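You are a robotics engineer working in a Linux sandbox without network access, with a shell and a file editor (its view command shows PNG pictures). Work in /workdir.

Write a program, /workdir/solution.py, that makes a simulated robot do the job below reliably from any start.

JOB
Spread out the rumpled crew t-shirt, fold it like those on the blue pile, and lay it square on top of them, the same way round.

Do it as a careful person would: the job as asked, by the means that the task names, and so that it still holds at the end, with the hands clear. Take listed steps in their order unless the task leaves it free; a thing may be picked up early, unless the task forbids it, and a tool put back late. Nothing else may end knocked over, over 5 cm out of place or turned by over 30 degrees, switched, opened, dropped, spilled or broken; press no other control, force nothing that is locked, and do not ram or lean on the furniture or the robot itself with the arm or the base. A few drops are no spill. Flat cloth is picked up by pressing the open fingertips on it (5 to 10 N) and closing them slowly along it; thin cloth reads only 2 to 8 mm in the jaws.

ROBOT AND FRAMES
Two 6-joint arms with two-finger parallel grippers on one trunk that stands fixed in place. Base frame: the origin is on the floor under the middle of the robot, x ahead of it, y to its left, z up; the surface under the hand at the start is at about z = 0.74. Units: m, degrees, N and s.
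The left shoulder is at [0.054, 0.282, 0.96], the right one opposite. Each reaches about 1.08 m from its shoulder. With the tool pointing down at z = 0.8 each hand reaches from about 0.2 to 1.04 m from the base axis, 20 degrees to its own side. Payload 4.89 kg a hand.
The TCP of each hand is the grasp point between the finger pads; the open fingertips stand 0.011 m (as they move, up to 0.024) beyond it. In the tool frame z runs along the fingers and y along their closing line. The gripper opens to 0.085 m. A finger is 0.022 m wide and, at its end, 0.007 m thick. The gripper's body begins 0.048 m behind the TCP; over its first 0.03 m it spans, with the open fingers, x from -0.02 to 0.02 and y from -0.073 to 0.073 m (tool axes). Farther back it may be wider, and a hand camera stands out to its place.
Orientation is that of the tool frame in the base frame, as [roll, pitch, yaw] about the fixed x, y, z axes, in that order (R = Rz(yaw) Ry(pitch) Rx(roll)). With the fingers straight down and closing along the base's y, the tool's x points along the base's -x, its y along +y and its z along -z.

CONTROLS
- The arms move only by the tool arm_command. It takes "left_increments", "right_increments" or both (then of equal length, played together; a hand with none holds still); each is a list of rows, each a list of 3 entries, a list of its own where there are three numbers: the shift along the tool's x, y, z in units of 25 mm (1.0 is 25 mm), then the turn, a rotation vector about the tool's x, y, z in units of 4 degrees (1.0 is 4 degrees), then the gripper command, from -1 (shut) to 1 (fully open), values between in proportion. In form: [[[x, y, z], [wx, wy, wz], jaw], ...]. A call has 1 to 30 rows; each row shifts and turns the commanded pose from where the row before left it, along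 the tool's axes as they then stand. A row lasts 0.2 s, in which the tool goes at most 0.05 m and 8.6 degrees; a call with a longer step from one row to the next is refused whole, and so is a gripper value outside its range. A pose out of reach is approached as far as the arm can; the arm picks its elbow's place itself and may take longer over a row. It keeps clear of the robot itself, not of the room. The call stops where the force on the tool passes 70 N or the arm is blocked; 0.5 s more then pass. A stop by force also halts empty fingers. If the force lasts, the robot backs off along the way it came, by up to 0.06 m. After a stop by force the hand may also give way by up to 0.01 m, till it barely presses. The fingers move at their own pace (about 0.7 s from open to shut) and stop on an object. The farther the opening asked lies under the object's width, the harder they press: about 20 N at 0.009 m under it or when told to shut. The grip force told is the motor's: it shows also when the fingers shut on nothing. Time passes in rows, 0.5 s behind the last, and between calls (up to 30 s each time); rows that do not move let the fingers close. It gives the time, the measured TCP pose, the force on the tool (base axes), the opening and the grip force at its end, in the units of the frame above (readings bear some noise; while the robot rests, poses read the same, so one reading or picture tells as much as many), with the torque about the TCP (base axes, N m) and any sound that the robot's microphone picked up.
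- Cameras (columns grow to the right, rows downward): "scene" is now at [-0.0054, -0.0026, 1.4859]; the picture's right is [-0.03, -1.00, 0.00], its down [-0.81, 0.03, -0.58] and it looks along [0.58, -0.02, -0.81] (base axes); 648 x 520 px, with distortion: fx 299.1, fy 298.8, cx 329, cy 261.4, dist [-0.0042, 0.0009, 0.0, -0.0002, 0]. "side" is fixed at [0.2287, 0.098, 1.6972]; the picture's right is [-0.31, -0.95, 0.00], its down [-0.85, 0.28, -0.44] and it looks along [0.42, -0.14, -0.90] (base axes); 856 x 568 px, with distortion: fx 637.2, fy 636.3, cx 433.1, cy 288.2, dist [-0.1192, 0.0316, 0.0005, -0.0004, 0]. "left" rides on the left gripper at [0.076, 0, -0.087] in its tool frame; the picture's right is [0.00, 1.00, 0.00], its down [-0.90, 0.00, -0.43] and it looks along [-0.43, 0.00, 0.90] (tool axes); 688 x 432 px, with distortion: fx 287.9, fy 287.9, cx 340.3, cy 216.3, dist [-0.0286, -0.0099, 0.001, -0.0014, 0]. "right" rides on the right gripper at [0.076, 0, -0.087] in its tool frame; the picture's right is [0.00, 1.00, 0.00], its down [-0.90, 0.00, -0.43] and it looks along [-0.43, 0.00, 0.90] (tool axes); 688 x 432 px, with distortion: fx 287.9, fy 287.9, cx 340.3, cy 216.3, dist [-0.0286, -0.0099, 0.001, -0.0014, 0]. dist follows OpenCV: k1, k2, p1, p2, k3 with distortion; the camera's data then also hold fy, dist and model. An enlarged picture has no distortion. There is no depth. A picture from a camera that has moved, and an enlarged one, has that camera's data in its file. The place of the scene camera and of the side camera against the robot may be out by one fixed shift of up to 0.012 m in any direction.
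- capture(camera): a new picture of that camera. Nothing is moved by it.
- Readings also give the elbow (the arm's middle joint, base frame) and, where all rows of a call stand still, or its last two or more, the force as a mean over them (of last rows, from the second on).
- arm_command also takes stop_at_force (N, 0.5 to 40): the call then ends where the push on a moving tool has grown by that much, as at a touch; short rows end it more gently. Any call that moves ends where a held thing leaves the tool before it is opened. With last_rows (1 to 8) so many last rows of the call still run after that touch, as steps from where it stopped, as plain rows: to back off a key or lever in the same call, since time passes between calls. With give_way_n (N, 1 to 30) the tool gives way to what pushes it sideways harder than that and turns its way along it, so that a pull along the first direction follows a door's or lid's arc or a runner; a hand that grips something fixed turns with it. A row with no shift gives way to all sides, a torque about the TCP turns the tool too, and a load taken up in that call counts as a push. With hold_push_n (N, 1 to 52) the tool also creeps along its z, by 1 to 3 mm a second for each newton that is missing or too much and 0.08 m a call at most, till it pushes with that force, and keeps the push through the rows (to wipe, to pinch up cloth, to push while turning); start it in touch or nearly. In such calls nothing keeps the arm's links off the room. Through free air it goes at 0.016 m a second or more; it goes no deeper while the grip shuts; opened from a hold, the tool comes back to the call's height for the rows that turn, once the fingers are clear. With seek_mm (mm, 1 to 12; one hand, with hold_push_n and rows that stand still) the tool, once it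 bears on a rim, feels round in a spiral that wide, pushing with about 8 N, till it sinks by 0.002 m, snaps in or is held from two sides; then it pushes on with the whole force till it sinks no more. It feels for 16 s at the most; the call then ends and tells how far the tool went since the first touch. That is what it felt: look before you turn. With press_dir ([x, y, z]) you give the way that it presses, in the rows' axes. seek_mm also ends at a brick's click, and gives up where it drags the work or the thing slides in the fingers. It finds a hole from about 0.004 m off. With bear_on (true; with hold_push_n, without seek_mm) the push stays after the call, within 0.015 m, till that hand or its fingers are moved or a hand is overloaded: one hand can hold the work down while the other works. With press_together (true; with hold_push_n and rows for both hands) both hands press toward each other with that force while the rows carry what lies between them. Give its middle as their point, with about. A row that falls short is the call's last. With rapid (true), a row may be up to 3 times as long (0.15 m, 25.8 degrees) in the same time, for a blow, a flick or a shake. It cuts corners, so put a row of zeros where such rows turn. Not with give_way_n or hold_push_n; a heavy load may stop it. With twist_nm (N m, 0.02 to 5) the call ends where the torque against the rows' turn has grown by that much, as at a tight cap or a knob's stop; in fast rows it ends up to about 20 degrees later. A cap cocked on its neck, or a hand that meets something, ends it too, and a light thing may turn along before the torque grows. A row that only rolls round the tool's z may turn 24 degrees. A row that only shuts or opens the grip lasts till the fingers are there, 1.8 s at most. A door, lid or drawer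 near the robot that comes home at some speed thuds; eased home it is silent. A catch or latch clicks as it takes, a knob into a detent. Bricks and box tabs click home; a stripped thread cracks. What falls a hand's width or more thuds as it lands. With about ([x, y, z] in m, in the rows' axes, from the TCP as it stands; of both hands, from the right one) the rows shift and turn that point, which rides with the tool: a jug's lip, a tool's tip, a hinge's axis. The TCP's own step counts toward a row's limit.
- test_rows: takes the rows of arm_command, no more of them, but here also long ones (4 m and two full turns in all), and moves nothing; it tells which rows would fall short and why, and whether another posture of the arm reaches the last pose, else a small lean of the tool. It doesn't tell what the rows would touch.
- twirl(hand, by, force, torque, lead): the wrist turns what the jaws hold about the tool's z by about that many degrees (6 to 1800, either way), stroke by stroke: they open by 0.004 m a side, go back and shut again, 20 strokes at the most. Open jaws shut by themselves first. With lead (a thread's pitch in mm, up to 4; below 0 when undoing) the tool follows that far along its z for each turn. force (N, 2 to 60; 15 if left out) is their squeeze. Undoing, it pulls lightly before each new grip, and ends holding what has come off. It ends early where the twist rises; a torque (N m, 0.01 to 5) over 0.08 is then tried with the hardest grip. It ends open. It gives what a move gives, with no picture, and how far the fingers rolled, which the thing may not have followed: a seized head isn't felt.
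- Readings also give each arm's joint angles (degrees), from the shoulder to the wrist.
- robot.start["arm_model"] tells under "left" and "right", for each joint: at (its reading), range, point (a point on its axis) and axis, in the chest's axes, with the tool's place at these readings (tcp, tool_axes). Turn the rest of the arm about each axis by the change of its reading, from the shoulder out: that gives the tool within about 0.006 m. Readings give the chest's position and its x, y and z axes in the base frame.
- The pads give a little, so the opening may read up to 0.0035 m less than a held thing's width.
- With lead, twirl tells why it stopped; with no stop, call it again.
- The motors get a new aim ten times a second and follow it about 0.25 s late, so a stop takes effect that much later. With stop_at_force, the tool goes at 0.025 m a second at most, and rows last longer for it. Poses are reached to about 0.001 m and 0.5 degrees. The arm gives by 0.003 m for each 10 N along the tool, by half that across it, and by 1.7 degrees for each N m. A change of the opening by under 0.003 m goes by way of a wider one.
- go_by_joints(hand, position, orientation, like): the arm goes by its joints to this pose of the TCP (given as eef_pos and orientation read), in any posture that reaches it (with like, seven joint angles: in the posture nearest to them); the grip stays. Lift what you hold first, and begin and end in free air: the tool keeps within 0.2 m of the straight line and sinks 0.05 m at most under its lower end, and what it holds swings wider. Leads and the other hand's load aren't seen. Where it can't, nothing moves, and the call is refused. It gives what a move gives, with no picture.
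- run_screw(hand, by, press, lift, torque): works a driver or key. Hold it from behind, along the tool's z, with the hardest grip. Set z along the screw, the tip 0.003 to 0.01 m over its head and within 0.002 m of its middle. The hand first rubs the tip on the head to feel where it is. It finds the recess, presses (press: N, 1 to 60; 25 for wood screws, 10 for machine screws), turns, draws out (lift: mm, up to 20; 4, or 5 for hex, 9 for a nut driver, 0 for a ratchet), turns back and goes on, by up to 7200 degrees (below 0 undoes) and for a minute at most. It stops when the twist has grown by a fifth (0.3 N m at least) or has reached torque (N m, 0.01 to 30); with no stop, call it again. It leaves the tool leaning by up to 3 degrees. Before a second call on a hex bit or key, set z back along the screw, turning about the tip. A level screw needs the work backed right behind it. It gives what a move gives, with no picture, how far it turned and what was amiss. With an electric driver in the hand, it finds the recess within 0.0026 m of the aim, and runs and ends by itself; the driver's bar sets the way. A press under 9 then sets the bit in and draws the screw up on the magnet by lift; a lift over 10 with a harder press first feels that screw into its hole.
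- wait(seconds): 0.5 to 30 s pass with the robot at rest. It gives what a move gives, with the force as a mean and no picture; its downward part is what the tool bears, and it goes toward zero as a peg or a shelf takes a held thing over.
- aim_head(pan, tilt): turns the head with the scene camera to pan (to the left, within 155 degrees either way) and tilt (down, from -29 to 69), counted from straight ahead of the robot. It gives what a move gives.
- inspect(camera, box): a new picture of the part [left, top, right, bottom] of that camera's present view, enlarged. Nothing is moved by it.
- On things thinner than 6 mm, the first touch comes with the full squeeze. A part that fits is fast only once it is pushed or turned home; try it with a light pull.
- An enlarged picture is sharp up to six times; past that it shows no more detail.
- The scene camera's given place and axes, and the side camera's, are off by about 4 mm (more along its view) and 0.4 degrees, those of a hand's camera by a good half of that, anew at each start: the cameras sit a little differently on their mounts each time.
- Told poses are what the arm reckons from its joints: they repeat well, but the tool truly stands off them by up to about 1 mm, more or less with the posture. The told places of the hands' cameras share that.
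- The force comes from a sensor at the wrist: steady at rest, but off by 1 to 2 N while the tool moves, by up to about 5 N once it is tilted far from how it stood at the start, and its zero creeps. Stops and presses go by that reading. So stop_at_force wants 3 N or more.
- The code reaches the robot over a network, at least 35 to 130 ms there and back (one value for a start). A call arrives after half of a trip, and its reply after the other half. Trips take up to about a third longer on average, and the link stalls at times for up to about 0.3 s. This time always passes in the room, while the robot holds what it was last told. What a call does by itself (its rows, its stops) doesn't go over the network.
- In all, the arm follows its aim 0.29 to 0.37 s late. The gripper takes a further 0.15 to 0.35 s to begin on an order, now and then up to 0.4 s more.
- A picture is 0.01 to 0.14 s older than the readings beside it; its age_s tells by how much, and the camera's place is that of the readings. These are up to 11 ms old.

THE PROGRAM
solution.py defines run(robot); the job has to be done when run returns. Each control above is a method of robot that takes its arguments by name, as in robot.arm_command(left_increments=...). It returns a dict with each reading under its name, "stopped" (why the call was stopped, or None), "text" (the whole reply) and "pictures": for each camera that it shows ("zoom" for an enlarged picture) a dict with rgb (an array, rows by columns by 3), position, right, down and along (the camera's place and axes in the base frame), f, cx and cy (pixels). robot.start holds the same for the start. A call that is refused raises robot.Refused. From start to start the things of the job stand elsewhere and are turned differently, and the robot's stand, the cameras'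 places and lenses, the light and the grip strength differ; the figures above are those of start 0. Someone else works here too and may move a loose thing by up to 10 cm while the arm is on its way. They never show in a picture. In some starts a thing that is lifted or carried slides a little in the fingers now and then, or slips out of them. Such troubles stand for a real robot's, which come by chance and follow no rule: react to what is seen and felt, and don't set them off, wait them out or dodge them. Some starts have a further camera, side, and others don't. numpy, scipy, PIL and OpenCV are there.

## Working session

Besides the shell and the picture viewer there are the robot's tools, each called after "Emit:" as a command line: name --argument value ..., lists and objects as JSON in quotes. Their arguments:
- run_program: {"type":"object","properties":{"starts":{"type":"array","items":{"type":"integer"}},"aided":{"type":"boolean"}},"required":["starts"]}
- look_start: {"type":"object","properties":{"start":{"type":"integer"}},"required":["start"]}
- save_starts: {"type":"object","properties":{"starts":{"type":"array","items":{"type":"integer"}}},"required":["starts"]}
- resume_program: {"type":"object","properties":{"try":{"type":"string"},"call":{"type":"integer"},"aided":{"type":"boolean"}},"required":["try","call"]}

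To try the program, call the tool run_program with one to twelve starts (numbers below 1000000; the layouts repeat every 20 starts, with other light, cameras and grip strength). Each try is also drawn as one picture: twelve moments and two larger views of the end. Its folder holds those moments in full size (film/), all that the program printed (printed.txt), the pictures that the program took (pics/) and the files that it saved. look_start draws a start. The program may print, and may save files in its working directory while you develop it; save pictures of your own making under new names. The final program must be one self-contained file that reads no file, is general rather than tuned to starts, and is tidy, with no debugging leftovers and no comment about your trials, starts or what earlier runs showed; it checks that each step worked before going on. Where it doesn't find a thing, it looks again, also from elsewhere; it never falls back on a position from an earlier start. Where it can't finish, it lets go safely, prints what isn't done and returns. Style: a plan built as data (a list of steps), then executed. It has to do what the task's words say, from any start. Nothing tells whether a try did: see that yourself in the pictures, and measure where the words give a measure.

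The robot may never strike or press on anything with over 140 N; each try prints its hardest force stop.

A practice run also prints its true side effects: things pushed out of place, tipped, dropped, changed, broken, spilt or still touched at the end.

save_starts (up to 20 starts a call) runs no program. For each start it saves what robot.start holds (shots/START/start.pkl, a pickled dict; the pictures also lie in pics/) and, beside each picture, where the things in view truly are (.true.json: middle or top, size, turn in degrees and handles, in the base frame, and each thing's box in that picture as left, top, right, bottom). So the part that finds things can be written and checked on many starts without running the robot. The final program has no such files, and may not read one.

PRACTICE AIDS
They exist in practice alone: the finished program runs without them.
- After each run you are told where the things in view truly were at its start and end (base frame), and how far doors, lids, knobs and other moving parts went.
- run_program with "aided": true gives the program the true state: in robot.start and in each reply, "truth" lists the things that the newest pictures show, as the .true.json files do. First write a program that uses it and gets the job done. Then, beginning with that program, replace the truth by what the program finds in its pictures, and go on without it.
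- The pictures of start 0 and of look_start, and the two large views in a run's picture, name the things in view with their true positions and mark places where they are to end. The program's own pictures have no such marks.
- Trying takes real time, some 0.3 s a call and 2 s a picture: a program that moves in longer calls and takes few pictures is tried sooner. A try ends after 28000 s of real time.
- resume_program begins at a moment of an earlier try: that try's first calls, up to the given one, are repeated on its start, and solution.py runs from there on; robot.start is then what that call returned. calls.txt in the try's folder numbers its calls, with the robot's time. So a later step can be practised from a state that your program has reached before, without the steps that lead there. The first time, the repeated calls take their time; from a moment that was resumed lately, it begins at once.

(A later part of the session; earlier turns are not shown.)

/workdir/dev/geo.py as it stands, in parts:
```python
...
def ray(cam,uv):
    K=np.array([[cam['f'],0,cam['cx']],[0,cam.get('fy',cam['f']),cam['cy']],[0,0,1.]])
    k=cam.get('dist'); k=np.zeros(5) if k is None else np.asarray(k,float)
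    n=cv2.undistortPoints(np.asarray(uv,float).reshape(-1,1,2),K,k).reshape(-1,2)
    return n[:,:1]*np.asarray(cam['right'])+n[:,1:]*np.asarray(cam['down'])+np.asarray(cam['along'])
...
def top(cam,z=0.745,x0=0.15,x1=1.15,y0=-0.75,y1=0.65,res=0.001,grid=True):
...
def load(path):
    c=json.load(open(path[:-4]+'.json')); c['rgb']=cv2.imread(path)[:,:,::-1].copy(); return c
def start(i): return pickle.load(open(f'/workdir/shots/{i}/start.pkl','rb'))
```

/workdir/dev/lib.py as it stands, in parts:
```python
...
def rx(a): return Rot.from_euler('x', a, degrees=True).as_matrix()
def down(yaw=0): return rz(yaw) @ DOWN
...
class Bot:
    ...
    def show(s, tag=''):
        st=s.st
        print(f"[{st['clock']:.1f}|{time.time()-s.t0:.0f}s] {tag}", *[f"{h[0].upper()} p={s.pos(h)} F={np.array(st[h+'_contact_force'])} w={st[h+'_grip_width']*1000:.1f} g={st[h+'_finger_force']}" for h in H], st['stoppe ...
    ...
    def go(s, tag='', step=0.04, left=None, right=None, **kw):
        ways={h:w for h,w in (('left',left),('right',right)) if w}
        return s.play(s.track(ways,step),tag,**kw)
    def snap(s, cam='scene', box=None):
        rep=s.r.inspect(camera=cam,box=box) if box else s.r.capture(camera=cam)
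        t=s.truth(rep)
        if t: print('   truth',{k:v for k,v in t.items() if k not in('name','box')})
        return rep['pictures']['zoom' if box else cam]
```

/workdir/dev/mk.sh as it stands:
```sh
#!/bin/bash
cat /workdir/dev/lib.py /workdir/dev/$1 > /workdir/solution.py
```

Emit:
run_program --starts '[0]' --aided true

```text
start 0: the program ran to its end; ended at 28 s after 19 calls; force stops 0; side effects: crew tee is still touched; picture: runs/002_start0/film.png
truly, at the start (base frame, m): blue t-shirt middle [0.482, 0.02, 0.754], its own corners (two of the hem, then the upper outer ends) [[0.736, -0.156, 0.746], [0.694, 0.237, 0.741], [0.343, 0.274, 0.746], [0.363, -0.187, 0.745]], the middle of its top edge [0.363, 0.033, 0.776], 44% lying open; folded blue t-shirt middle [0.532, -0.419, 0.769], turned -89.0 degrees; folded blue t-shirt middle [0.549, -0.414, 0.749], turned -91.0 degrees; white wiping cloth middle [0.554, 0.527, 0.758], its own corners [[0.595, 0.443, 0.741], [0.518, 0.48, 0.741], [0.507, 0.527, 0.741], [0.59, 0.657, 0.741]], 30% lying open
truly, at the end (base frame, m): blue t-shirt middle [0.475, -0.003, 0.989], its own corners (two of the hem, then the upper outer ends) [[0.534, -0.209, 1.285], [0.546, 0.214, 1.266], [0.479, 0.234, 0.784], [0.497, -0.227, 0.789]], the middle of its top edge [0.395, 0.002, 0.742], 19% lying open
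ght_eef_pos: [0.7069, -0.1353, 0.7677]
right_orientation: [179.9, 0.1, -180.0]
right_contact_force: [-0.9, -0.7, 6.6]
right_mean force: [-0.27, 0.28, 7.27]
right_torque: [0.09, 0.03, 0.0]
right_grip_width: 0.0072
right_finger_force: 15.2
right_joint angles: [12.8, 44.1, 0.0, 86.5, 130.8, 89.9, 12.8]
right_elbow: [0.3468, -0.3481, 1.2649]
left joints allow a turn about the tool's z of: [180.0, -160.0]
right joints allow a turn about the tool's z of: [160.0, -180.0]
chest position: [-0.0003, 0.0001, 0.9599]
chest axes: [[1.0, 0.0, 0.0003], [0.0, 1.0, 0.0], [-0.0003, 0.0, 1.0]]
head pan, tilt: [-0.1, 54.1]
[24.8|141s] lift L p=[0.674 0.207 0.864] F=[-0.5  0.3  0. ] w=5.7 g=2.3 R p=[ 0.706 -0.135  0.864] F=[-0.2 -0.1 -0.2] w=7.2 g=15.5 
   truth {'centre': [0.488, 0.021, 0.767], 'corners': [[0.343, 0.274, 0.746], [0.331, -0.188, 0.75], [0.747, -0.15, 0.845], [0.713, 0.228, 0.843]], 'top_z': 0.865, 'own_corners': [[0.741, -0.14, 0.848], [0.698, 0.224, 0.826], [0.343, 0.274, 0.746], [0.363, -0.187, 0.745]], 'lies_open': 0.45, 'neck': [0.363, 0.033, 0.776]}
   truth {'centre': [0.488, 0.021, 0.767], 'corners': [[0.343, 0.274, 0.746], [0.331, -0.188, 0.75], [0.747, -0.15, 0.845], [0.713, 0.228, 0.843]], 'top_z': 0.865, 'own_corners': [[0.741, -0.14, 0.848], [0.698, 0.224, 0.826], [0.343, 0.274, 0.746], [0.363, -0.187, 0.745]], 'lies_open': 0.45, 'neck': [0.363, 0.033, 0.776]}
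   truth {'centre': [0.488, 0.021, 0.767], 'corners': [[0.343, 0.274, 0.746], [0.331, -0.188, 0.75], [0.747, -0.15, 0.845], [0.714, 0.228, 0.843]], 'top_z': 0.865, 'own_corners': [[0.741, -0.14, 0.848], [0.698, 0.224, 0.826], [0.343, 0.274, 0.746], [0.363, -0.187, 0.745]], 'lies_open': 0.45, 'neck': [0.363, 0.033, 0.776]}
[28.3|174s] up L p=[0.501 0.243 1.301] F=[ -1.1 -18.6  -0.6] w=5.7 g=15.0 R p=[ 0.499 -0.205  1.301] F=[ 0.8 18.6 -1. ] w=8.1 g=17.1 
   truth {'centre': [0.477, -0.003, 0.989], 'corners': [[0.43, 0.244, 0.783], [0.466, -0.254, 0.779], [0.54, -0.219, 1.281], [0.549, 0.226, 1.269]], 'top_z': 1.302, 'own_corners': [[0.534, -0.209, 1.285], [0.547, 0.214, 1.266], [0.491, 0.216, 0.783], [0.501, -0.221, 0.788]], 'lies_open': 0.18, 'neck': [0.395, 0.002, 0.742]}
   truth {'centre': [0.476, -0.003, 0.989], 'corners': [[0.431, 0.262, 0.784], [0.458, -0.255, 0.78], [0.54, -0.219, 1.282], [0.549, 0.226, 1.269]], 'top_z': 1.302, 'own_corners': [[0.534, -0.209, 1.285], [0.546, 0.214, 1.266], [0.482, 0.23, 0.784], [0.498, -0.225, 0.789]], 'lies_open': 0.19, 'neck': [0.395, 0.002, 0.742]}
```

```bash
cd /workdir; ls -R runs; cat runs/002_start0/calls.txt; grep -v "^left_\|^right_\|^chest\|^head" runs/002_start0/printed.txt | cut -c1-300 | head -50; head -45 runs/002_start0/printed.txt | tail -32
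```

```text
runs:
002_start0

runs/002_start0:
calls.txt
film
film.png
pics
printed.txt
solution.py

runs/002_start0/film:
00_0s.png
01_2s.png
02_4s.png
03_4s.png
04_6s.png
05_8s.png
06_13s.png
07_23s.png
08_28s.png
09_28s.png
10_28s.png
11_28s.png

runs/002_start0/pics:
000_left.json
000_left.png
000_right.json
000_right.png
000_scene.json
000_scene.png
000_side.json
000_side.png
001_zoom.json
001_zoom.png
003_scene.json
003_scene.png
005_scene.json
005_scene.png
007_scene.json
007_scene.png
009_scene.json
009_scene.png
016_left.json
016_left.png
017_right.json
017_right.png
018_side.json
018_side.png
021_scene.json
021_scene.png
022_side.json
022_side.png
1 0.1 s inspect
2 1.8 s aim_head
3 1.8 s capture
4 3.5 s aim_head
5 3.5 s capture
6 5.9 s aim_head
7 5.9 s capture
8 7.7 s aim_head
9 7.7 s capture
10 10.7 s arm_command
11 13.0 s arm_command
12 23.1 s arm_command
13 24.8 s arm_command
14 24.9 s capture
15 24.9 s capture
16 25.0 s capture
17 28.3 s arm_command
18 28.4 s capture
19 28.4 s capture
[0.0|0s] start L p=[0.707 0.259 1.008] F=[0. 0. 0.] w=85.2 g=0.0 R p=[ 0.671 -0.393  1.067] F=[0. 0. 0.] w=85.2 g=0.1 
{'name': 'blue t-shirt', 'centre': [0.482, 0.02, 0.754], 'corners': [[0.343, 0.274, 0.746], [0.331, -0.188, 0.75], [0.741, -0.165, 0.751], [0.7, 0.238, 0.765]], 'top_z': 0.819, 'own_corners': [[0.736, -0.156, 0.746], [0.694, 0.237, 0.741], [0.343, 0.274, 0.746], [0.363, -0.187, 0.745]], 'lies_open':
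   truth {'centre': [0.482, 0.02, 0.754], 'corners': [[0.343, 0.274, 0.746], [0.331, -0.188, 0.75], [0.741, -0.165, 0.751], [0.7, 0.238, 0.765]], 'top_z': 0.819, 'own_corners': [[0.736, -0.156, 0.746], [0.694, 0.237, 0.741], [0.343, 0.274, 0.746], [0.363, -0.187, 0.745]], 'lies_open': 0.44, 'neck': 
[] 1.8 2.256575345993042
   truth {'centre': [0.482, 0.02, 0.754], 'corners': [[0.343, 0.274, 0.746], [0.331, -0.188, 0.75], [0.741, -0.165, 0.751], [0.7, 0.238, 0.765]], 'top_z': 0.819, 'own_corners': [[0.736, -0.156, 0.746], [0.694, 0.237, 0.741], [0.343, 0.274, 0.746], [0.363, -0.187, 0.745]], 'lies_open': 0.44, 'neck': 
[] 3.5 5.0336594581604
   truth {'centre': [0.482, 0.02, 0.754], 'corners': [[0.343, 0.274, 0.746], [0.331, -0.188, 0.75], [0.741, -0.165, 0.751], [0.7, 0.238, 0.765]], 'top_z': 0.819, 'own_corners': [[0.736, -0.156, 0.746], [0.694, 0.237, 0.741], [0.343, 0.274, 0.746], [0.363, -0.187, 0.745]], 'lies_open': 0.44, 'neck': 
[] 5.9 7.186491966247559
   truth {'centre': [0.482, 0.02, 0.754], 'corners': [[0.343, 0.274, 0.746], [0.331, -0.188, 0.75], [0.741, -0.165, 0.751], [0.7, 0.238, 0.765]], 'top_z': 0.819, 'own_corners': [[0.736, -0.156, 0.746], [0.694, 0.237, 0.741], [0.343, 0.274, 0.746], [0.363, -0.187, 0.745]], 'lies_open': 0.44, 'neck': 
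[] 7.7 9.774470090866089
   truth {'centre': [0.482, 0.02, 0.754], 'corners': [[0.343, 0.274, 0.746], [0.331, -0.188, 0.75], [0.741, -0.165, 0.751], [0.7, 0.238, 0.765]], 'top_z': 0.819, 'own_corners': [[0.736, -0.156, 0.746], [0.694, 0.237, 0.741], [0.343, 0.274, 0.746], [0.363, -0.187, 0.745]], 'lies_open': 0.44, 'neck': 
[10.7|15s] above L p=[0.674 0.207 0.781] F=[0.1 0.4 0.4] w=50.4 g=0.1 R p=[ 0.706 -0.136  0.781] F=[ 0.4 -0.1  0.5] w=50.4 g=0.1 
clock: 10.7
left joints allow a turn about the tool's z of: [180.0, -160.0]
right joints allow a turn about the tool's z of: [160.0, -180.0]
[13.0|31s] press L p=[0.674 0.206 0.763] F=[-0.6 -0.1  7.5] w=50.7 g=0.5 R p=[ 0.706 -0.136  0.765] F=[-0.1 -0.5  4.3] w=50.4 g=0.4 
clock: 13.0
left joints allow a turn about the tool's z of: [180.0, -160.0]
right joints allow a turn about the tool's z of: [160.0, -180.0]
[23.1|128s] close L p=[0.674 0.207 0.767] F=[0.5 0.  7.1] w=6.9 g=5.0 R p=[ 0.707 -0.135  0.768] F=[-0.9 -0.7  6.6] w=7.2 g=15.2 
clock: 23.1
left joints allow a turn about the tool's z of: [180.0, -160.0]
right joints allow a turn about the tool's z of: [160.0, -180.0]
[24.8|141s] lift L p=[0.674 0.207 0.864] F=[-0.5  0.3  0. ] w=5.7 g=2.3 R p=[ 0.706 -0.135  0.864] F=[-0.2 -0.1 -0.2] w=7.2 g=15.5 
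   truth {'centre': [0.488, 0.021, 0.767], 'corners': [[0.343, 0.274, 0.746], [0.331, -0.188, 0.75], [0.747, -0.15, 0.845], [0.713, 0.228, 0.843]], 'top_z': 0.865, 'own_corners': [[0.741, -0.14, 0.848], [0.698, 0.224, 0.826], [0.343, 0.274, 0.746], [0.363, -0.187, 0.745]], 'lies_open': 0.45, 'neck':
   truth {'centre': [0.488, 0.021, 0.767], 'corners': [[0.343, 0.274, 0.746], [0.331, -0.188, 0.75], [0.747, -0.15, 0.845], [0.713, 0.228, 0.843]], 'top_z': 0.865, 'own_corners': [[0.741, -0.14, 0.848], [0.698, 0.224, 0.826], [0.343, 0.274, 0.746], [0.363, -0.187, 0.745]], 'lies_open': 0.45, 'neck':
   truth {'centre': [0.488, 0.021, 0.767], 'corners': [[0.343, 0.274, 0.746], [0.331, -0.188, 0.75], [0.747, -0.15, 0.845], [0.714, 0.228, 0.843]], 'top_z': 0.865, 'own_corners': [[0.741, -0.14, 0.848], [0.698, 0.224, 0.826], [0.343, 0.274, 0.746], [0.363, -0.187, 0.745]], 'lies_open': 0.45, 'neck':
[28.3|174s] up L p=[0.501 0.243 1.301] F=[ -1.1 -18.6  -0.6] w=5.7 g=15.0 R p=[ 0.499 -0.205  1.301] F=[ 0.8 18.6 -1. ] w=8.1 g=17.1 
   truth {'centre': [0.477, -0.003, 0.989], 'corners': [[0.43, 0.244, 0.783], [0.466, -0.254, 0.779], [0.54, -0.219, 1.281], [0.549, 0.226, 1.269]], 'top_z': 1.302, 'own_corners': [[0.534, -0.209, 1.285], [0.547, 0.214, 1.266], [0.491, 0.216, 0.783], [0.501, -0.221, 0.788]], 'lies_open': 0.18, 'neck
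   truth {'centre': [0.476, -0.003, 0.989], 'corners': [[0.431, 0.262, 0.784], [0.458, -0.255, 0.78], [0.54, -0.219, 1.282], [0.549, 0.226, 1.269]], 'top_z': 1.302, 'own_corners': [[0.534, -0.209, 1.285], [0.546, 0.214, 1.266], [0.482, 0.23, 0.784], [0.498, -0.225, 0.789]], 'lies_open': 0.19, 'neck'
left_eef_pos: [0.6741, 0.2069, 0.7807]
left_orientation: [179.9, 0.0, -180.0]
left_contact_force: [0.1, 0.4, 0.4]
left_torque: [-0.06, 0.01, 0.01]
left_grip_width: 0.0504
left_finger_force: 0.1
left_joint angles: [7.3, 37.3, 0.0, 97.4, 134.6, 90.1, 7.3]
left_elbow: [0.314, 0.3799, 1.2979]
right_eef_pos: [0.7061, -0.1355, 0.7811]
right_orientation: [-179.9, 0.2, 179.9]
right_contact_force: [0.4, -0.1, 0.5]
right_torque: [0.02, 0.05, 0.0]
right_grip_width: 0.0504
right_finger_force: 0.1
right_joint angles: [12.8, 42.9, 0.0, 86.5, 129.6, 90.1, 13.0]
right_elbow: [0.3399, -0.349, 1.2711]
left joints allow a turn about the tool's z of: [180.0, -160.0]
right joints allow a turn about the tool's z of: [160.0, -180.0]
chest position: [0.0001, 0.0001, 0.9599]
chest axes: [[1.0, 0.0, -0.0001], [0.0, 1.0, 0.0], [0.0001, 0.0, 1.0]]
head pan, tilt: [-0.1, 54.1] []
[13.0|31s] press L p=[0.674 0.206 0.763] F=[-0.6 -0.1  7.5] w=50.7 g=0.5 R p=[ 0.706 -0.136  0.765] F=[-0.1 -0.5  4.3] w=50.4 g=0.4 
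clock: 13.0
left_eef_pos: [0.6742, 0.2065, 0.7627]
left_orientation: [-179.9, 0.1, -180.0]
left_contact_force: [-0.6, -0.1, 7.5]
left_mean force: [-0.26, 0.14, 2.12]
left_torque: [-0.07, 0.02, -0.01]
left_grip_width: 0.0507
left_finger_force: 0.5
left_joint angles: [7.2, 39.0, 0.0, 97.8, 136.9, 89.9, 7.2]
left_elbow: [0.324, 0.3787, 1.29]
```

View /workdir/runs/002_start0/film.png

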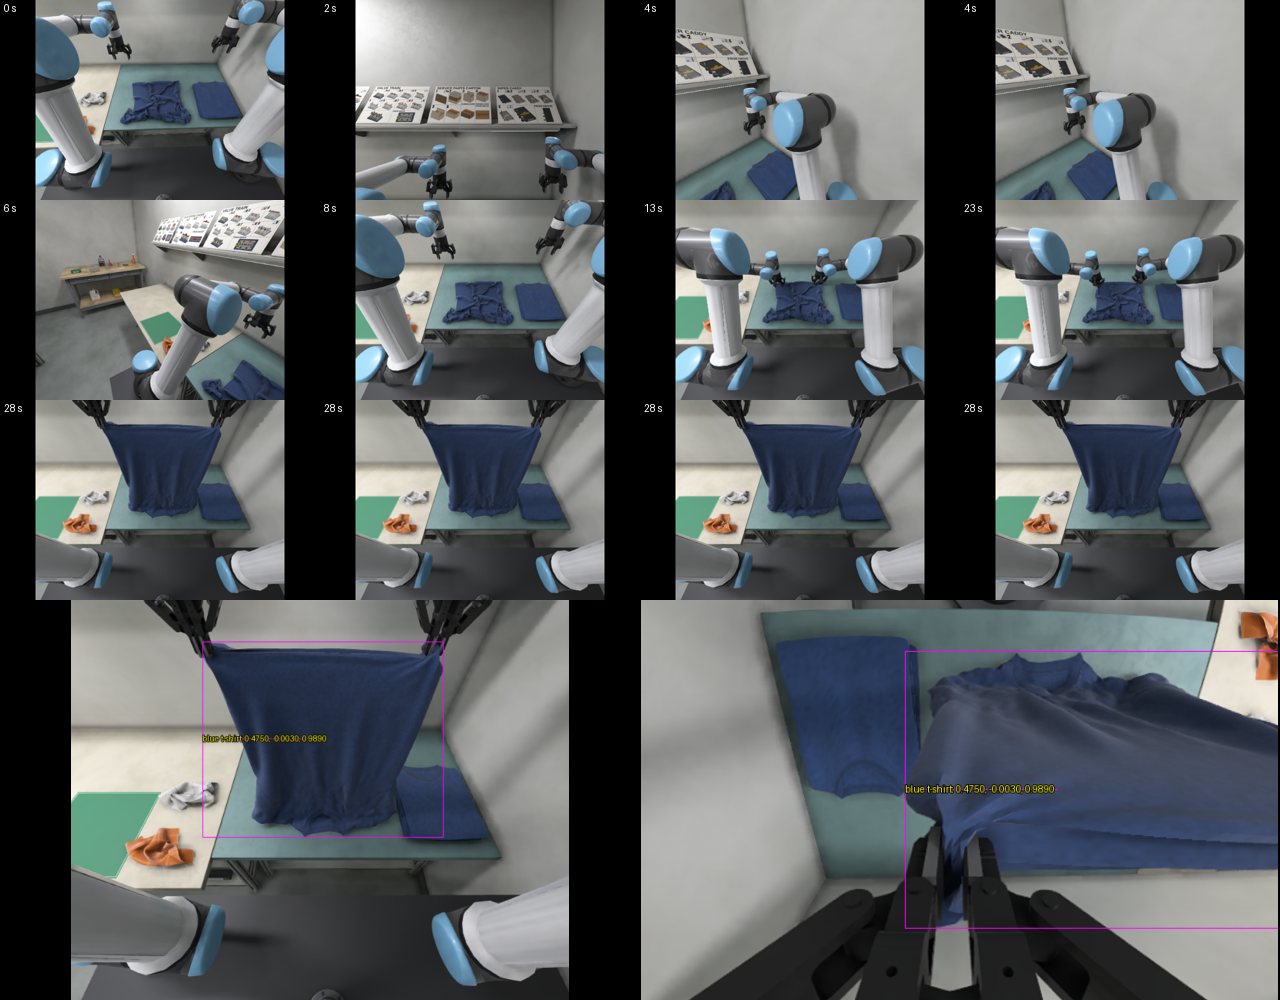

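View /workdir/runs/002_start0/pics/001_zoom.png

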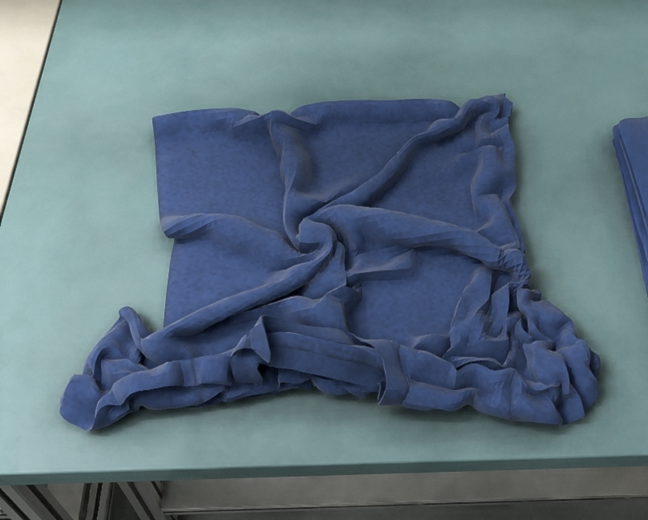

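```bash
cd /workdir; cat runs/002_start0/pics/001_zoom.json; cat > dev/cat.py <<'E'
import sys,cv2,numpy as np
# cat.py out cols width files...
out,cols,w=sys.argv[1],int(sys.argv[2]),int(sys.argv[3])
ims=[]
for f in sys.argv[4:]:
    im=cv2.imread(f); im=cv2.resize(im,(w,int(im.shape[0]*w/im.shape[1])),interpolation=cv2.INTER_AREA if w<im.shape[1] else cv2.INTER_CUBIC)
    im=(255*(im/255.)**0.75).astype(np.uint8)
    cv2.putText(im,f.split('/')[-1][:-4],(4,16),0,0.55,(0,255,255),1); ims.append(im)
rows=[]
for k in range(0,len(ims),cols):
    g=ims[k:k+cols]; h=max(i.shape[0] for i in g)
    r=np.zeros((h,w*cols,3),np.uint8)
    for j,i in enumerate(g): r[:i.shape[0],j*w:(j+1)*w]=i
    rows.append(r)
cv2.imwrite(out,np.vstack(rows))
E
P=runs/002_start0/pics; python3 dev/cat.py v/a.png 3 648 $P/003_scene.png $P/007_scene.png $P/021_scene.png $P/016_left.png $P/017_right.png $P/022_side.png
```

```text
{"position": [-0.0054, -0.0026, 1.4859], "right": [-0.0328, -0.9995, 0.0], "down": [-0.8109, 0.0266, -0.5846], "along": [0.5843, -0.0192, -0.8113], "f": 880.1, "cx": 379.8, "cy": 249.0, "age_s": 0.044}
```

View /workdir/v/a.png

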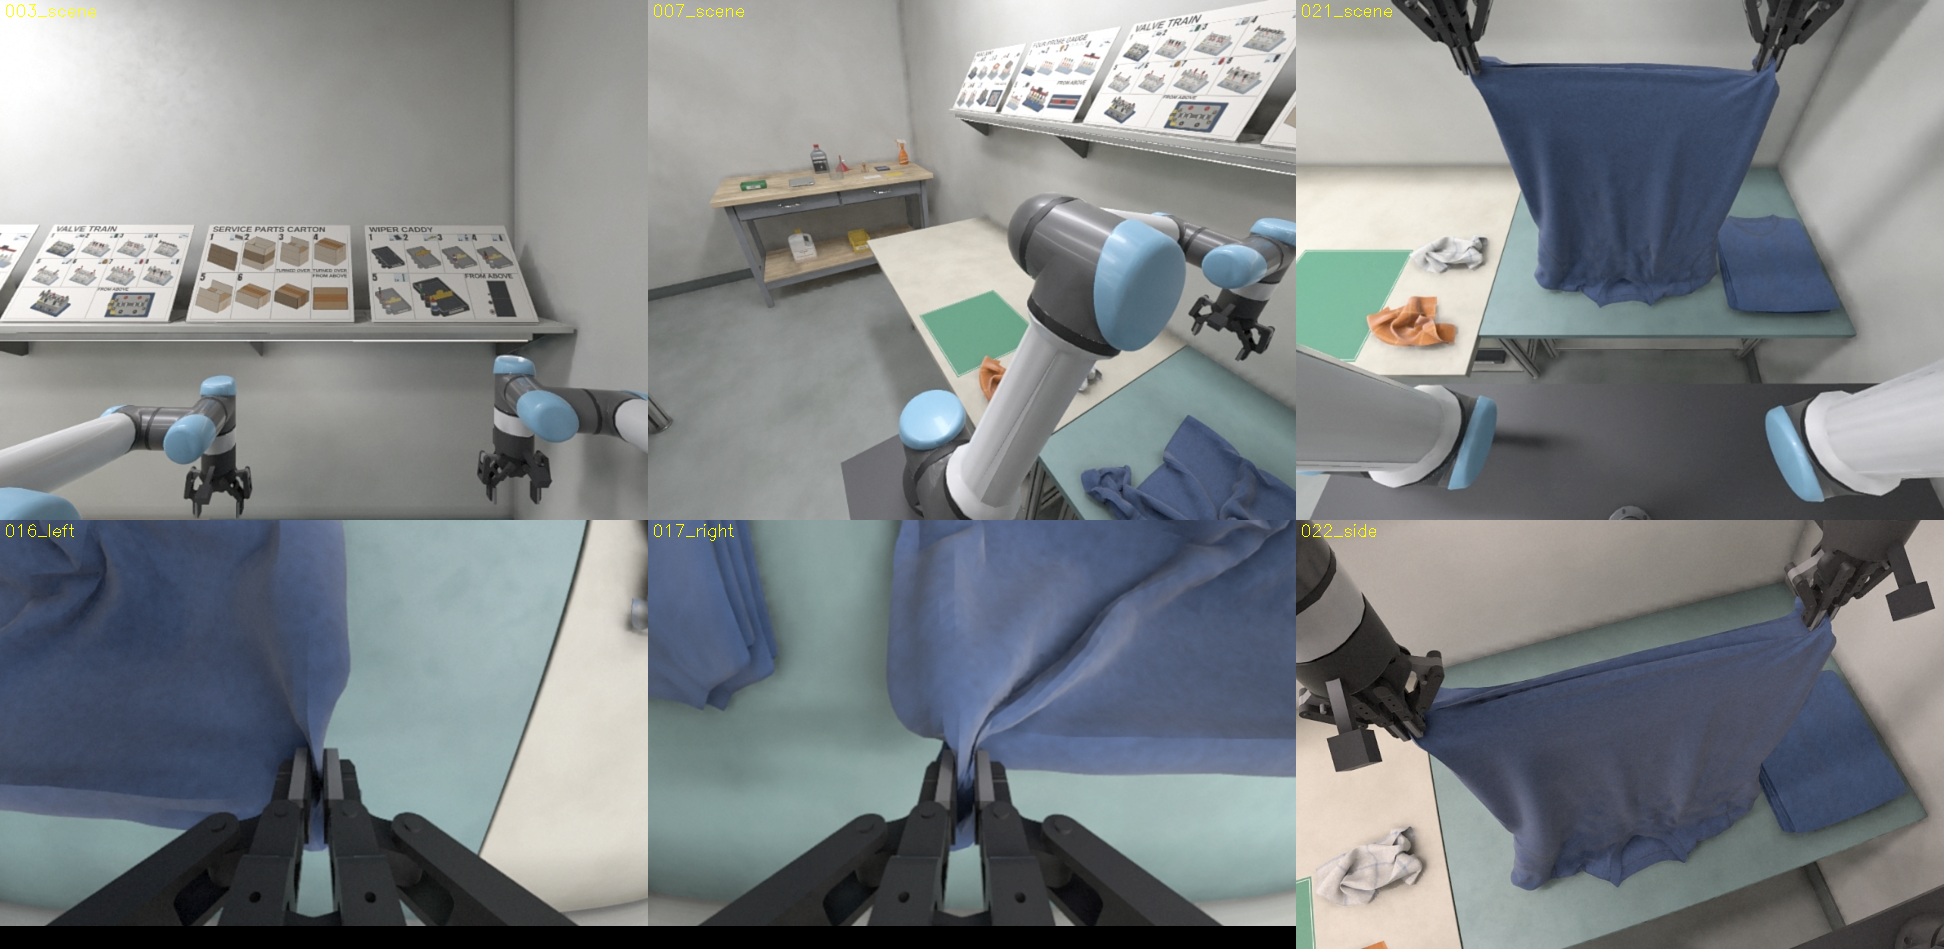

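```bash
cd /workdir; cat runs/002_start0/pics/003_scene.json; cd dev; python3 - <<'E'
from geo import *
c=load('../runs/002_start0/pics/003_scene.png')
for uv in [(576,330),(576,323),(527,341),(545,350),(512,356),(505,225),(262,355)]:
    r=ray(c,[uv])[0]; p=np.array(c['position'])
    print(uv,'at y=-.6',p+r*(-0.6-p[1])/r[1],'at x=1',p+r*(1-p[0])/r[0],'at x=.8',p+r*(.8-p[0])/r[0])
E
cat > e2.py <<'E'
def run(robot):
    b=Bot(robot); b.show('start')
    b.go('up',left=[([0.45,0.28,1.46],),(None,None,None,3)],right=[([0.45,-0.15,1.46],),(None,None,None,3)])
    b.snap('scene'); b.snap('scene',[220,200,420,360])
    b.go('back',left=[([0.27,0.28,1.46],),([0.27,0.28,1.1],),([0.36,0.28,0.85],)],right=[([0.27,-0.15,1.46],),([0.27,-0.15,1.1],),([0.36,-0.15,0.85],)])
    b.snap('scene')
    b.go('drag',left=[([0.5,0.28,0.80],),([0.92,0.28,0.79],)],right=[([0.5,-0.15,0.80],),([0.92,-0.15,0.79],)],step=0.03)
    b.snap('scene')
    b.go('open',left=[([0.92,0.28,0.775],),(None,None,0,3),([0.92,0.28,0.9],),([0.7,0.4,1.05],)],right=[([0.92,-0.15,0.775],),(None,None,0,3),([0.92,-0.15,0.9],),([0.7,-0.4,1.05],)])
    b.snap('scene',[170,150,470,390]); b.snap('side')
E
./mk.sh e2.py
```

```text
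{"position": [0.0172, -0.0002, 1.5801], "right": [-0.0016, -1.0, 0.0], "down": [0.0006, 0.0, -1.0], "along": [1.0, -0.0016, 0.0006], "f": 299.1, "cx": 329.0, "cy": 261.4, "fy": 298.8, "dist": [-0.0042, 0.0009, 0.0, -0.0002, 0], "model": "radial", "age_s": 0.042}(576, 330) at y=-.6 [ 0.73899456 -0.6         1.41413345] at x=1 [ 1.         -0.81689144  1.35411891] at x=.8 [ 0.8        -0.65069456  1.4001061 ]
(576, 323) at y=-.6 [ 0.73900767 -0.6         1.43111271] at x=1 [ 1.         -0.81687661  1.37724165] at x=.8 [ 0.8        -0.65068276  1.41852337]
(527, 341) at y=-.6 [ 0.91816063 -0.6         1.33988509] at x=1 [ 1.         -0.65448324  1.318065  ] at x=.8 [ 0.8        -0.52133647  1.37138918]
(545, 350) at y=-.6 [ 0.84288218 -0.6         1.33490446] at x=1 [ 1.         -0.71413504  1.28824657] at x=.8 [ 0.8        -0.56884912  1.3476388 ]
(512, 356) at y=-.6 [ 0.99205672 -0.6         1.27116951] at x=1 [ 1.         -0.60488726  1.26865229] at x=.8 [ 0.8        -0.48183328  1.33203197]
(505, 225) at y=-.6 [ 1.03093691 -0.6         1.70453157] at x=1 [ 1.         -0.58169549  1.70073421] at x=.8 [ 0.8        -0.46336104  1.67618512]
(262, 355) at y=-.6 [-2.68011481 -0.6         2.42339718] at x=1 [1.         0.21834455 1.27283425] at x=.8 [0.8        0.17387069 1.33536289]
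```

Emit:
resume_program --try "002_start0" --call 19 --aided true

```text
start 0: the program ran to its end; ended at 47 s after 10 calls; force stops 0; side effects: none; picture: runs/003_start0/film.png
truly, at the start (base frame, m): blue t-shirt middle [0.482, 0.02, 0.754], its own corners (two of the hem, then the upper outer ends) [[0.736, -0.156, 0.746], [0.694, 0.237, 0.741], [0.343, 0.274, 0.746], [0.363, -0.187, 0.745]], the middle of its top edge [0.363, 0.033, 0.776], 44% lying open; folded blue t-shirt middle [0.532, -0.419, 0.769], turned -89.0 degrees; folded blue t-shirt middle [0.549, -0.414, 0.749], turned -91.0 degrees; white wiping cloth middle [0.554, 0.527, 0.758], its own corners [[0.595, 0.443, 0.741], [0.518, 0.48, 0.741], [0.507, 0.527, 0.741], [0.59, 0.657, 0.741]], 30% lying open
truly, at the end (base frame, m): blue t-shirt middle [0.622, 0.058, 0.745], its own corners (two of the hem, then the upper outer ends) [[0.96, -0.163, 0.748], [0.983, 0.245, 0.742], [0.436, 0.337, 0.745], [0.419, -0.218, 0.759]], the middle of its top edge [0.303, 0.072, 0.748], 86% lying open; folded blue t-shirt middle [0.532, -0.419, 0.769], turned -89.0 degrees; folded blue t-shirt middle [0.549, -0.414, 0.749], turned -91.0 degrees; white wiping cloth middle [0.554, 0.527, 0.758], its own corners [[0.595, 0.443, 0.741], [0.518, 0.48, 0.741], [0.507, 0.527, 0.741], [0.59, 0.657, 0.741]], 30% lying open
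 -1. ] w=8.1 g=16.1 
[31.0|14s] up L p=[0.45  0.279 1.46 ] F=[ -0.8 -11.9  -0.8] w=3.3 g=20.4 R p=[ 0.452 -0.151  1.455] F=[ 0.5 11.9 -0.1] w=7.5 g=15.5 
   truth {'centre': [0.439, 0.045, 1.139], 'corners': [[0.382, 0.299, 0.933], [0.385, -0.195, 0.932], [0.494, -0.166, 1.435], [0.502, 0.266, 1.435]], 'top_z': 1.456, 'own_corners': [[0.488, -0.156, 1.439], [0.494, 0.256, 1.416], [0.439, 0.283, 0.938], [0.433, -0.178, 0.939]], 'lies_open': 0.11, 'neck': [0.46, 0.046, 0.829]}
   truth {'centre': [0.439, 0.045, 1.139], 'corners': [[0.383, 0.3, 0.933], [0.383, -0.194, 0.933], [0.494, -0.166, 1.435], [0.502, 0.266, 1.435]], 'top_z': 1.456, 'own_corners': [[0.488, -0.156, 1.439], [0.494, 0.256, 1.416], [0.44, 0.283, 0.939], [0.43, -0.178, 0.939]], 'lies_open': 0.1, 'neck': [0.46, 0.046, 0.829]}
[36.2|47s] back L p=[0.362 0.287 0.851] F=[ -1.3 -17.8  -0.2] w=3.9 g=19.9 R p=[ 0.361 -0.157  0.85 ] F=[ 0.6 17.4  0.4] w=8.1 g=17.0 
   truth {'centre': [0.301, 0.045, 0.548], 'corners': [[0.247, 0.298, 0.345], [0.249, -0.197, 0.34], [0.403, -0.173, 0.83], [0.413, 0.27, 0.826]], 'top_z': 0.852, 'own_corners': [[0.397, -0.163, 0.834], [0.406, 0.259, 0.81], [0.298, 0.269, 0.349], [0.296, -0.178, 0.346]], 'lies_open': 0.18, 'neck': [0.308, 0.049, 0.239]}
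[41.0|84s] drag L p=[0.92  0.284 0.793] F=[ -1.3 -12.9  -0.2] w=3.3 g=19.6 R p=[ 0.918 -0.15   0.792] F=[ 0.1 13.1  0.1] w=7.5 g=16.1 
   truth {'centre': [0.623, 0.057, 0.747], 'corners': [[0.421, -0.222, 0.77], [0.96, -0.165, 0.771], [0.971, 0.268, 0.768], [0.447, 0.359, 0.749]], 'top_z': 0.793, 'own_corners': [[0.954, -0.155, 0.775], [0.965, 0.26, 0.749], [0.436, 0.337, 0.745], [0.419, -0.218, 0.76]], 'lies_open': 0.84, 'neck': [0.303, 0.072, 0.747]}
[47.0|109s] open L p=[0.699 0.4   1.05 ] F=[-0.2  0.1  0.4] w=42.9 g=0.1 R p=[ 0.7   -0.402  1.051] F=[-0.1 -0.3  0.3] w=42.9 g=0.1 
   truth {'centre': [0.622, 0.058, 0.745], 'corners': [[0.422, -0.222, 0.77], [0.965, -0.174, 0.746], [0.985, 0.258, 0.742], [0.447, 0.359, 0.748]], 'top_z': 0.781, 'own_corners': [[0.96, -0.163, 0.748], [0.983, 0.245, 0.742], [0.436, 0.337, 0.745], [0.419, -0.218, 0.759]], 'lies_open': 0.86, 'neck': [0.303, 0.072, 0.748]}
   truth {'centre': [0.622, 0.058, 0.745], 'corners': [[0.422, -0.222, 0.77], [0.965, -0.174, 0.746], [0.985, 0.258, 0.742], [0.447, 0.359, 0.748]], 'top_z': 0.781, 'own_corners': [[0.96, -0.163, 0.748], [0.983, 0.245, 0.742], [0.436, 0.337, 0.745], [0.419, -0.218, 0.759]], 'lies_open': 0.86, 'neck': [0.303, 0.072, 0.748]}
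```

```bash
cd /workdir; P=runs/003_start0/pics; ls $P; python3 dev/cat.py v/a.png 3 648 $(ls $P/*.png | tail -6); cd dev; python3 - <<'E'
from geo import *
import glob
f=sorted(glob.glob('../runs/003_start0/pics/*zoom.png'))[-1]
cv2.imwrite('../v/b.png',cv2.convertScaleAbs(top(load(f)),alpha=1.6))
E
```

```text
024_side.json
024_side.png
026_scene.json
026_scene.png
027_zoom.json
027_zoom.png
030_scene.json
030_scene.png
032_scene.json
032_scene.png
035_zoom.json
035_zoom.png
036_side.json
036_side.png
```

View /workdir/v/a.png

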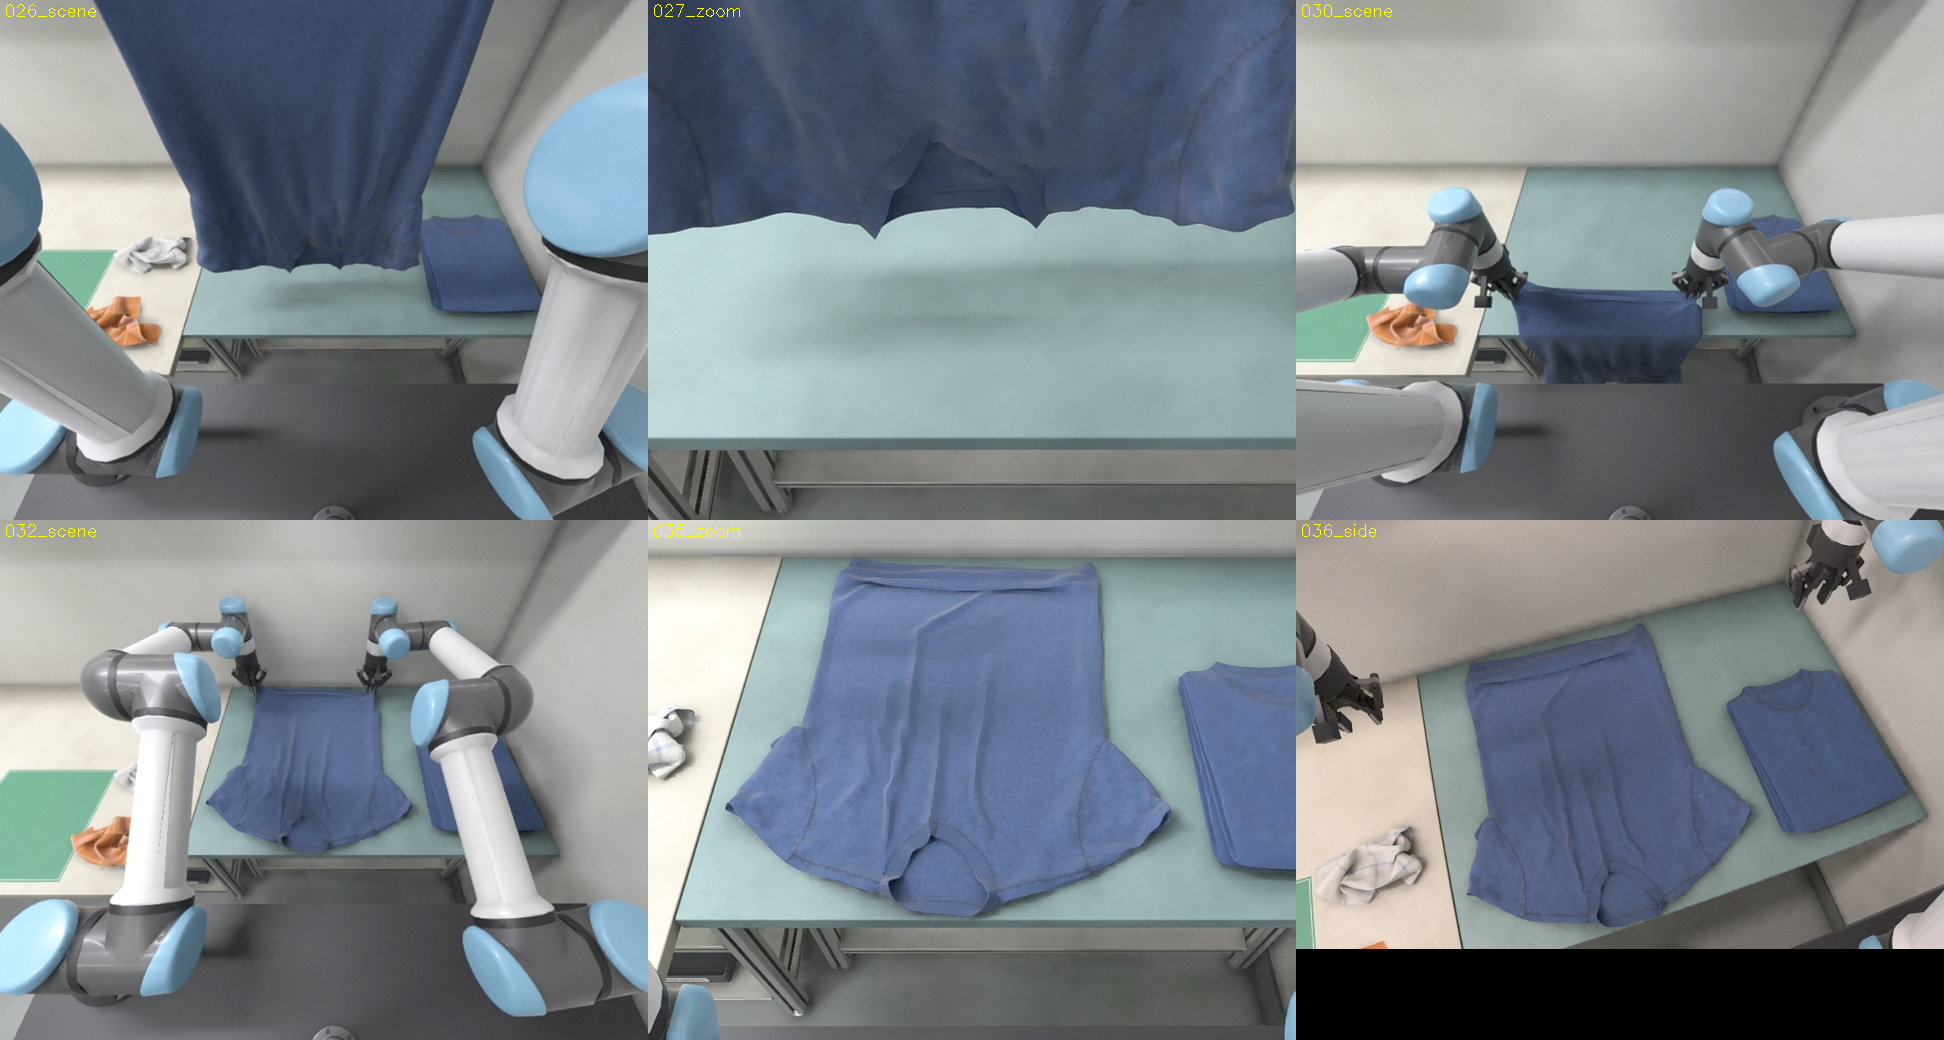

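View /workdir/v/b.png

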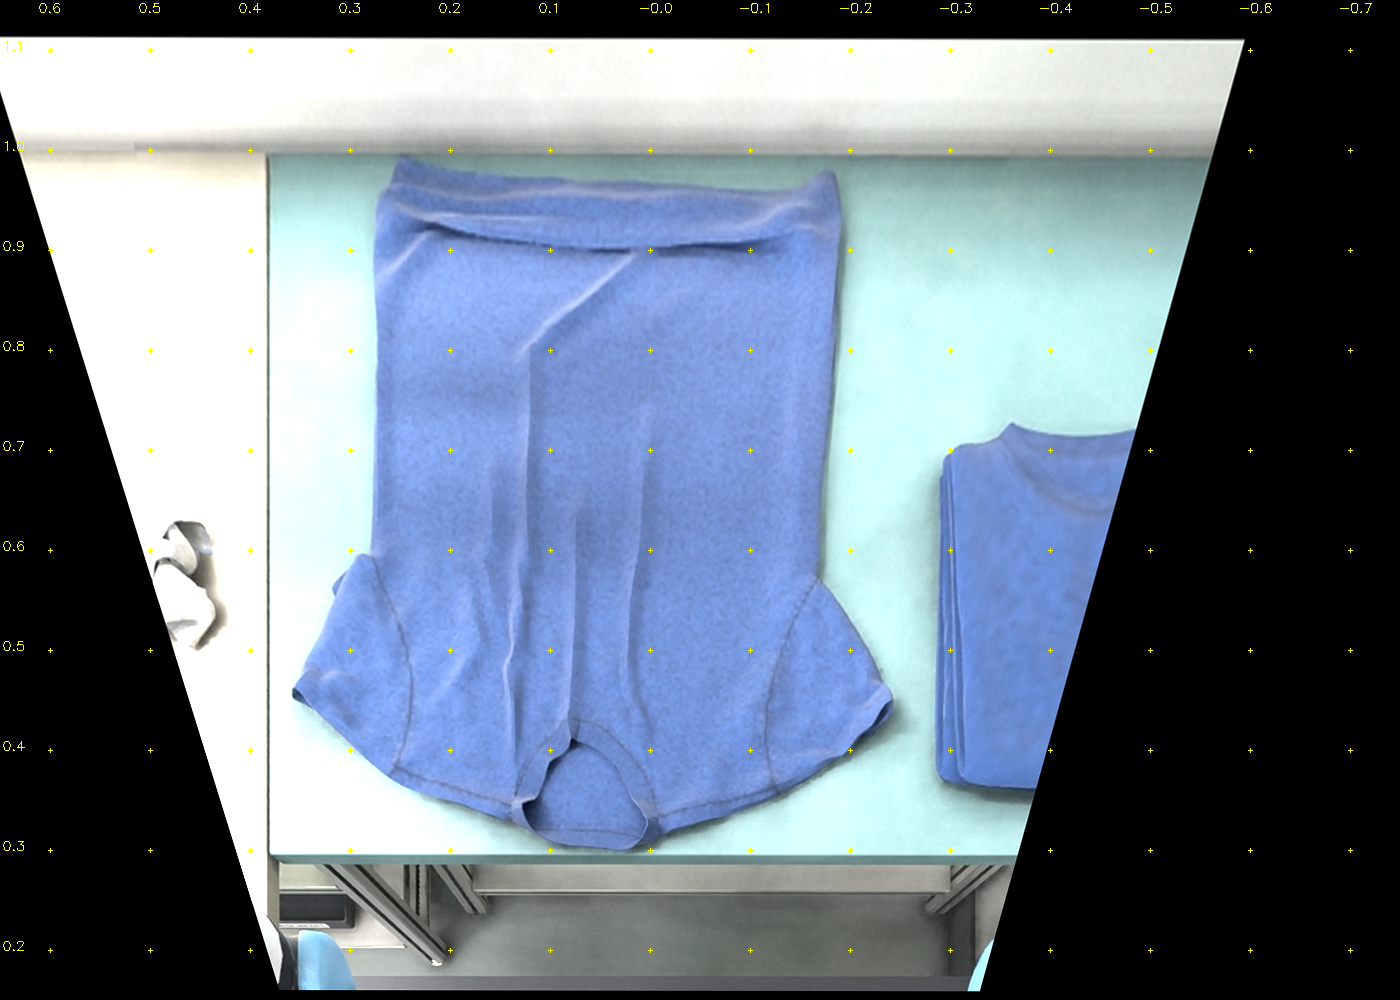

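```bash
cd /workdir/dev; cat > kin.py <<'E'
import numpy as np, pickle
from scipy.spatial.transform import Rotation as Rot
from scipy.optimize import least_squares
AM=pickle.load(open('/workdir/shots/0/start.pkl','rb'))['arm_model']
C=np.array([0,0,0.96])
def fk(h,q):
    m=AM[h]; R=np.eye(3); t=np.zeros(3); pts=[]
    for i in range(7):
        p=np.array(m['point'][i]); a=np.array(m['axis'][i])
        pts.append(R@p+t+C)
        if i==2: continue
        Q=Rot.from_rotvec(a/np.linalg.norm(a)*np.radians(q[i]-m['at'][i])).as_matrix()
        t=R@(p-Q@p)+t; R=R@Q
    return R@np.array(m['tcp'])+t+C, R@np.array(m['tool_axes']).T, np.array(pts)
def ik(h,p,R,q0=None):
    m=AM[h]; q0=np.array(m['at'] if q0 is None else q0,float); rg=np.array(m['range'],float); rg[2]=[-1,1]
    def f(q):
        a,B,_=fk(h,q); return np.r_[(a-p)*10,Rot.from_matrix(B@R.T).as_rotvec()]
    r=least_squares(f,np.clip(q0,rg[:,0]+1e-3,rg[:,1]-1e-3),bounds=(rg[:,0],rg[:,1]),x_scale=50)
    return r.x,np.linalg.norm(r.fun[:3])/10,np.degrees(np.linalg.norm(r.fun[3:]))
if __name__=='__main__':
    from lib import *
    for h,p,R in [('right',[0.36,-0.52,0.82],down()),('right',[0.66,-0.54,0.82],down()),('right',[0.5,-0.52,1.15],down()),('right',[0.36,-0.54,1.15],down()),('right',[0.36,-0.54,1.15],rx(-25)@down()),('right',[0.66,-0.54,.82],rx(-25)@down()),('left',[0.66,-0.29,0.82],down()),('left',[0.72,-0.32,1.15],rx(-30)@down())]:
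        q,e,a=ik(h,np.array(p),R); print(h,p,q,round(e,4),round(a,1)); print(fk(h,q)[2][[1,3,4,5,6]].round(3).tolist())
E
python3 kin.py; cat ../runs/003_start0/calls.txt | tail -12
python3 - <<'E'
from geo import *
c=load('../runs/002_start0/pics/001_zoom.png')
a=top(c,x0=0.6,x1=0.8,y0=-0.22,y1=0.28,res=0.0003); cv2.imwrite('../v/a.png',cv2.convertScaleAbs(a,alpha=1.6))
E
```

```text
right [0.36, -0.52, 0.82] [-43.516  -5.186   1.    150.195 145.012  89.997 -43.51 ] 0.0 0.0
[[0.155, -0.32, 0.96], [0.037, -0.388, 1.383], [0.2, -0.543, 1.062], [0.287, -0.451, 1.062], [0.36, -0.52, 0.962]]
right [0.66, -0.54, 0.82] [-23.964  29.645   1.    103.337 132.985  89.997 -23.959] 0.0 0.0
[[0.116, -0.294, 0.96], [0.255, -0.499, 1.329], [0.517, -0.615, 1.062], [0.569, -0.499, 1.062], [0.66, -0.54, 0.962]]
right [0.5, -0.52, 1.15] [-30.086  -8.255   1.     96.574  88.322  89.997 -30.08 ] 0.0 0.0
[[0.129, -0.301, 0.96], [0.011, -0.383, 1.381], [0.35, -0.58, 1.392], [0.413, -0.47, 1.392], [0.5, -0.52, 1.292]]
right [0.36, -0.54, 1.15] [-46.313 -27.203   1.    109.271  82.071  89.997 -46.307] 0.0 0.0
[[0.16, -0.325, 0.96], [-0.069, -0.275, 1.338], [0.199, -0.555, 1.392], [0.291, -0.468, 1.392], [0.36, -0.54, 1.292]]
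right [0.36, -0.54, 1.15] [-29.863 -31.144   1.    117.775  99.704 111.498 -32.349] 0.0 0.0
[[0.129, -0.3, 0.96], [-0.127, -0.305, 1.324], [0.212, -0.499, 1.347], [0.275, -0.389, 1.347], [0.36, -0.48, 1.279]]
right [0.66, -0.54, 0.82] [-14.592  31.976  -1.    106.341 145.018 114.138 -16.02 ] 0.0 0.0
[[0.095, -0.286, 0.96], [0.28, -0.47, 1.32], [0.532, -0.536, 1.028], [0.564, -0.413, 1.028], [0.66, -0.48, 0.949]]
left [0.66, -0.29, 0.82] [41.436 82.097  1.     2.    85.884 89.749 41.44 ] 0.0013 1.8
[[-0.031, 0.316, 0.96], [0.371, 0.136, 1.018], [0.663, -0.122, 1.059], [0.579, -0.217, 1.059], [0.656, -0.286, 0.962]]
left [0.72, -0.32, 1.15] [ 34.147  66.141  -1.      2.    100.054  63.911  44.046] 0.0101 12.7
[[-0.017, 0.306, 0.96], [0.378, 0.196, 1.132], [0.679, -0.008, 1.278], [0.608, -0.113, 1.278], [0.693, -0.224, 1.254]]
18 28.4 s capture
19 28.4 s capture
20 31.0 s arm_command
21 31.1 s capture
22 31.1 s inspect
23 36.2 s arm_command
24 36.3 s capture
25 41.0 s arm_command
26 41.1 s capture
27 47.0 s arm_command
28 47.1 s inspect
29 47.1 s capture
```

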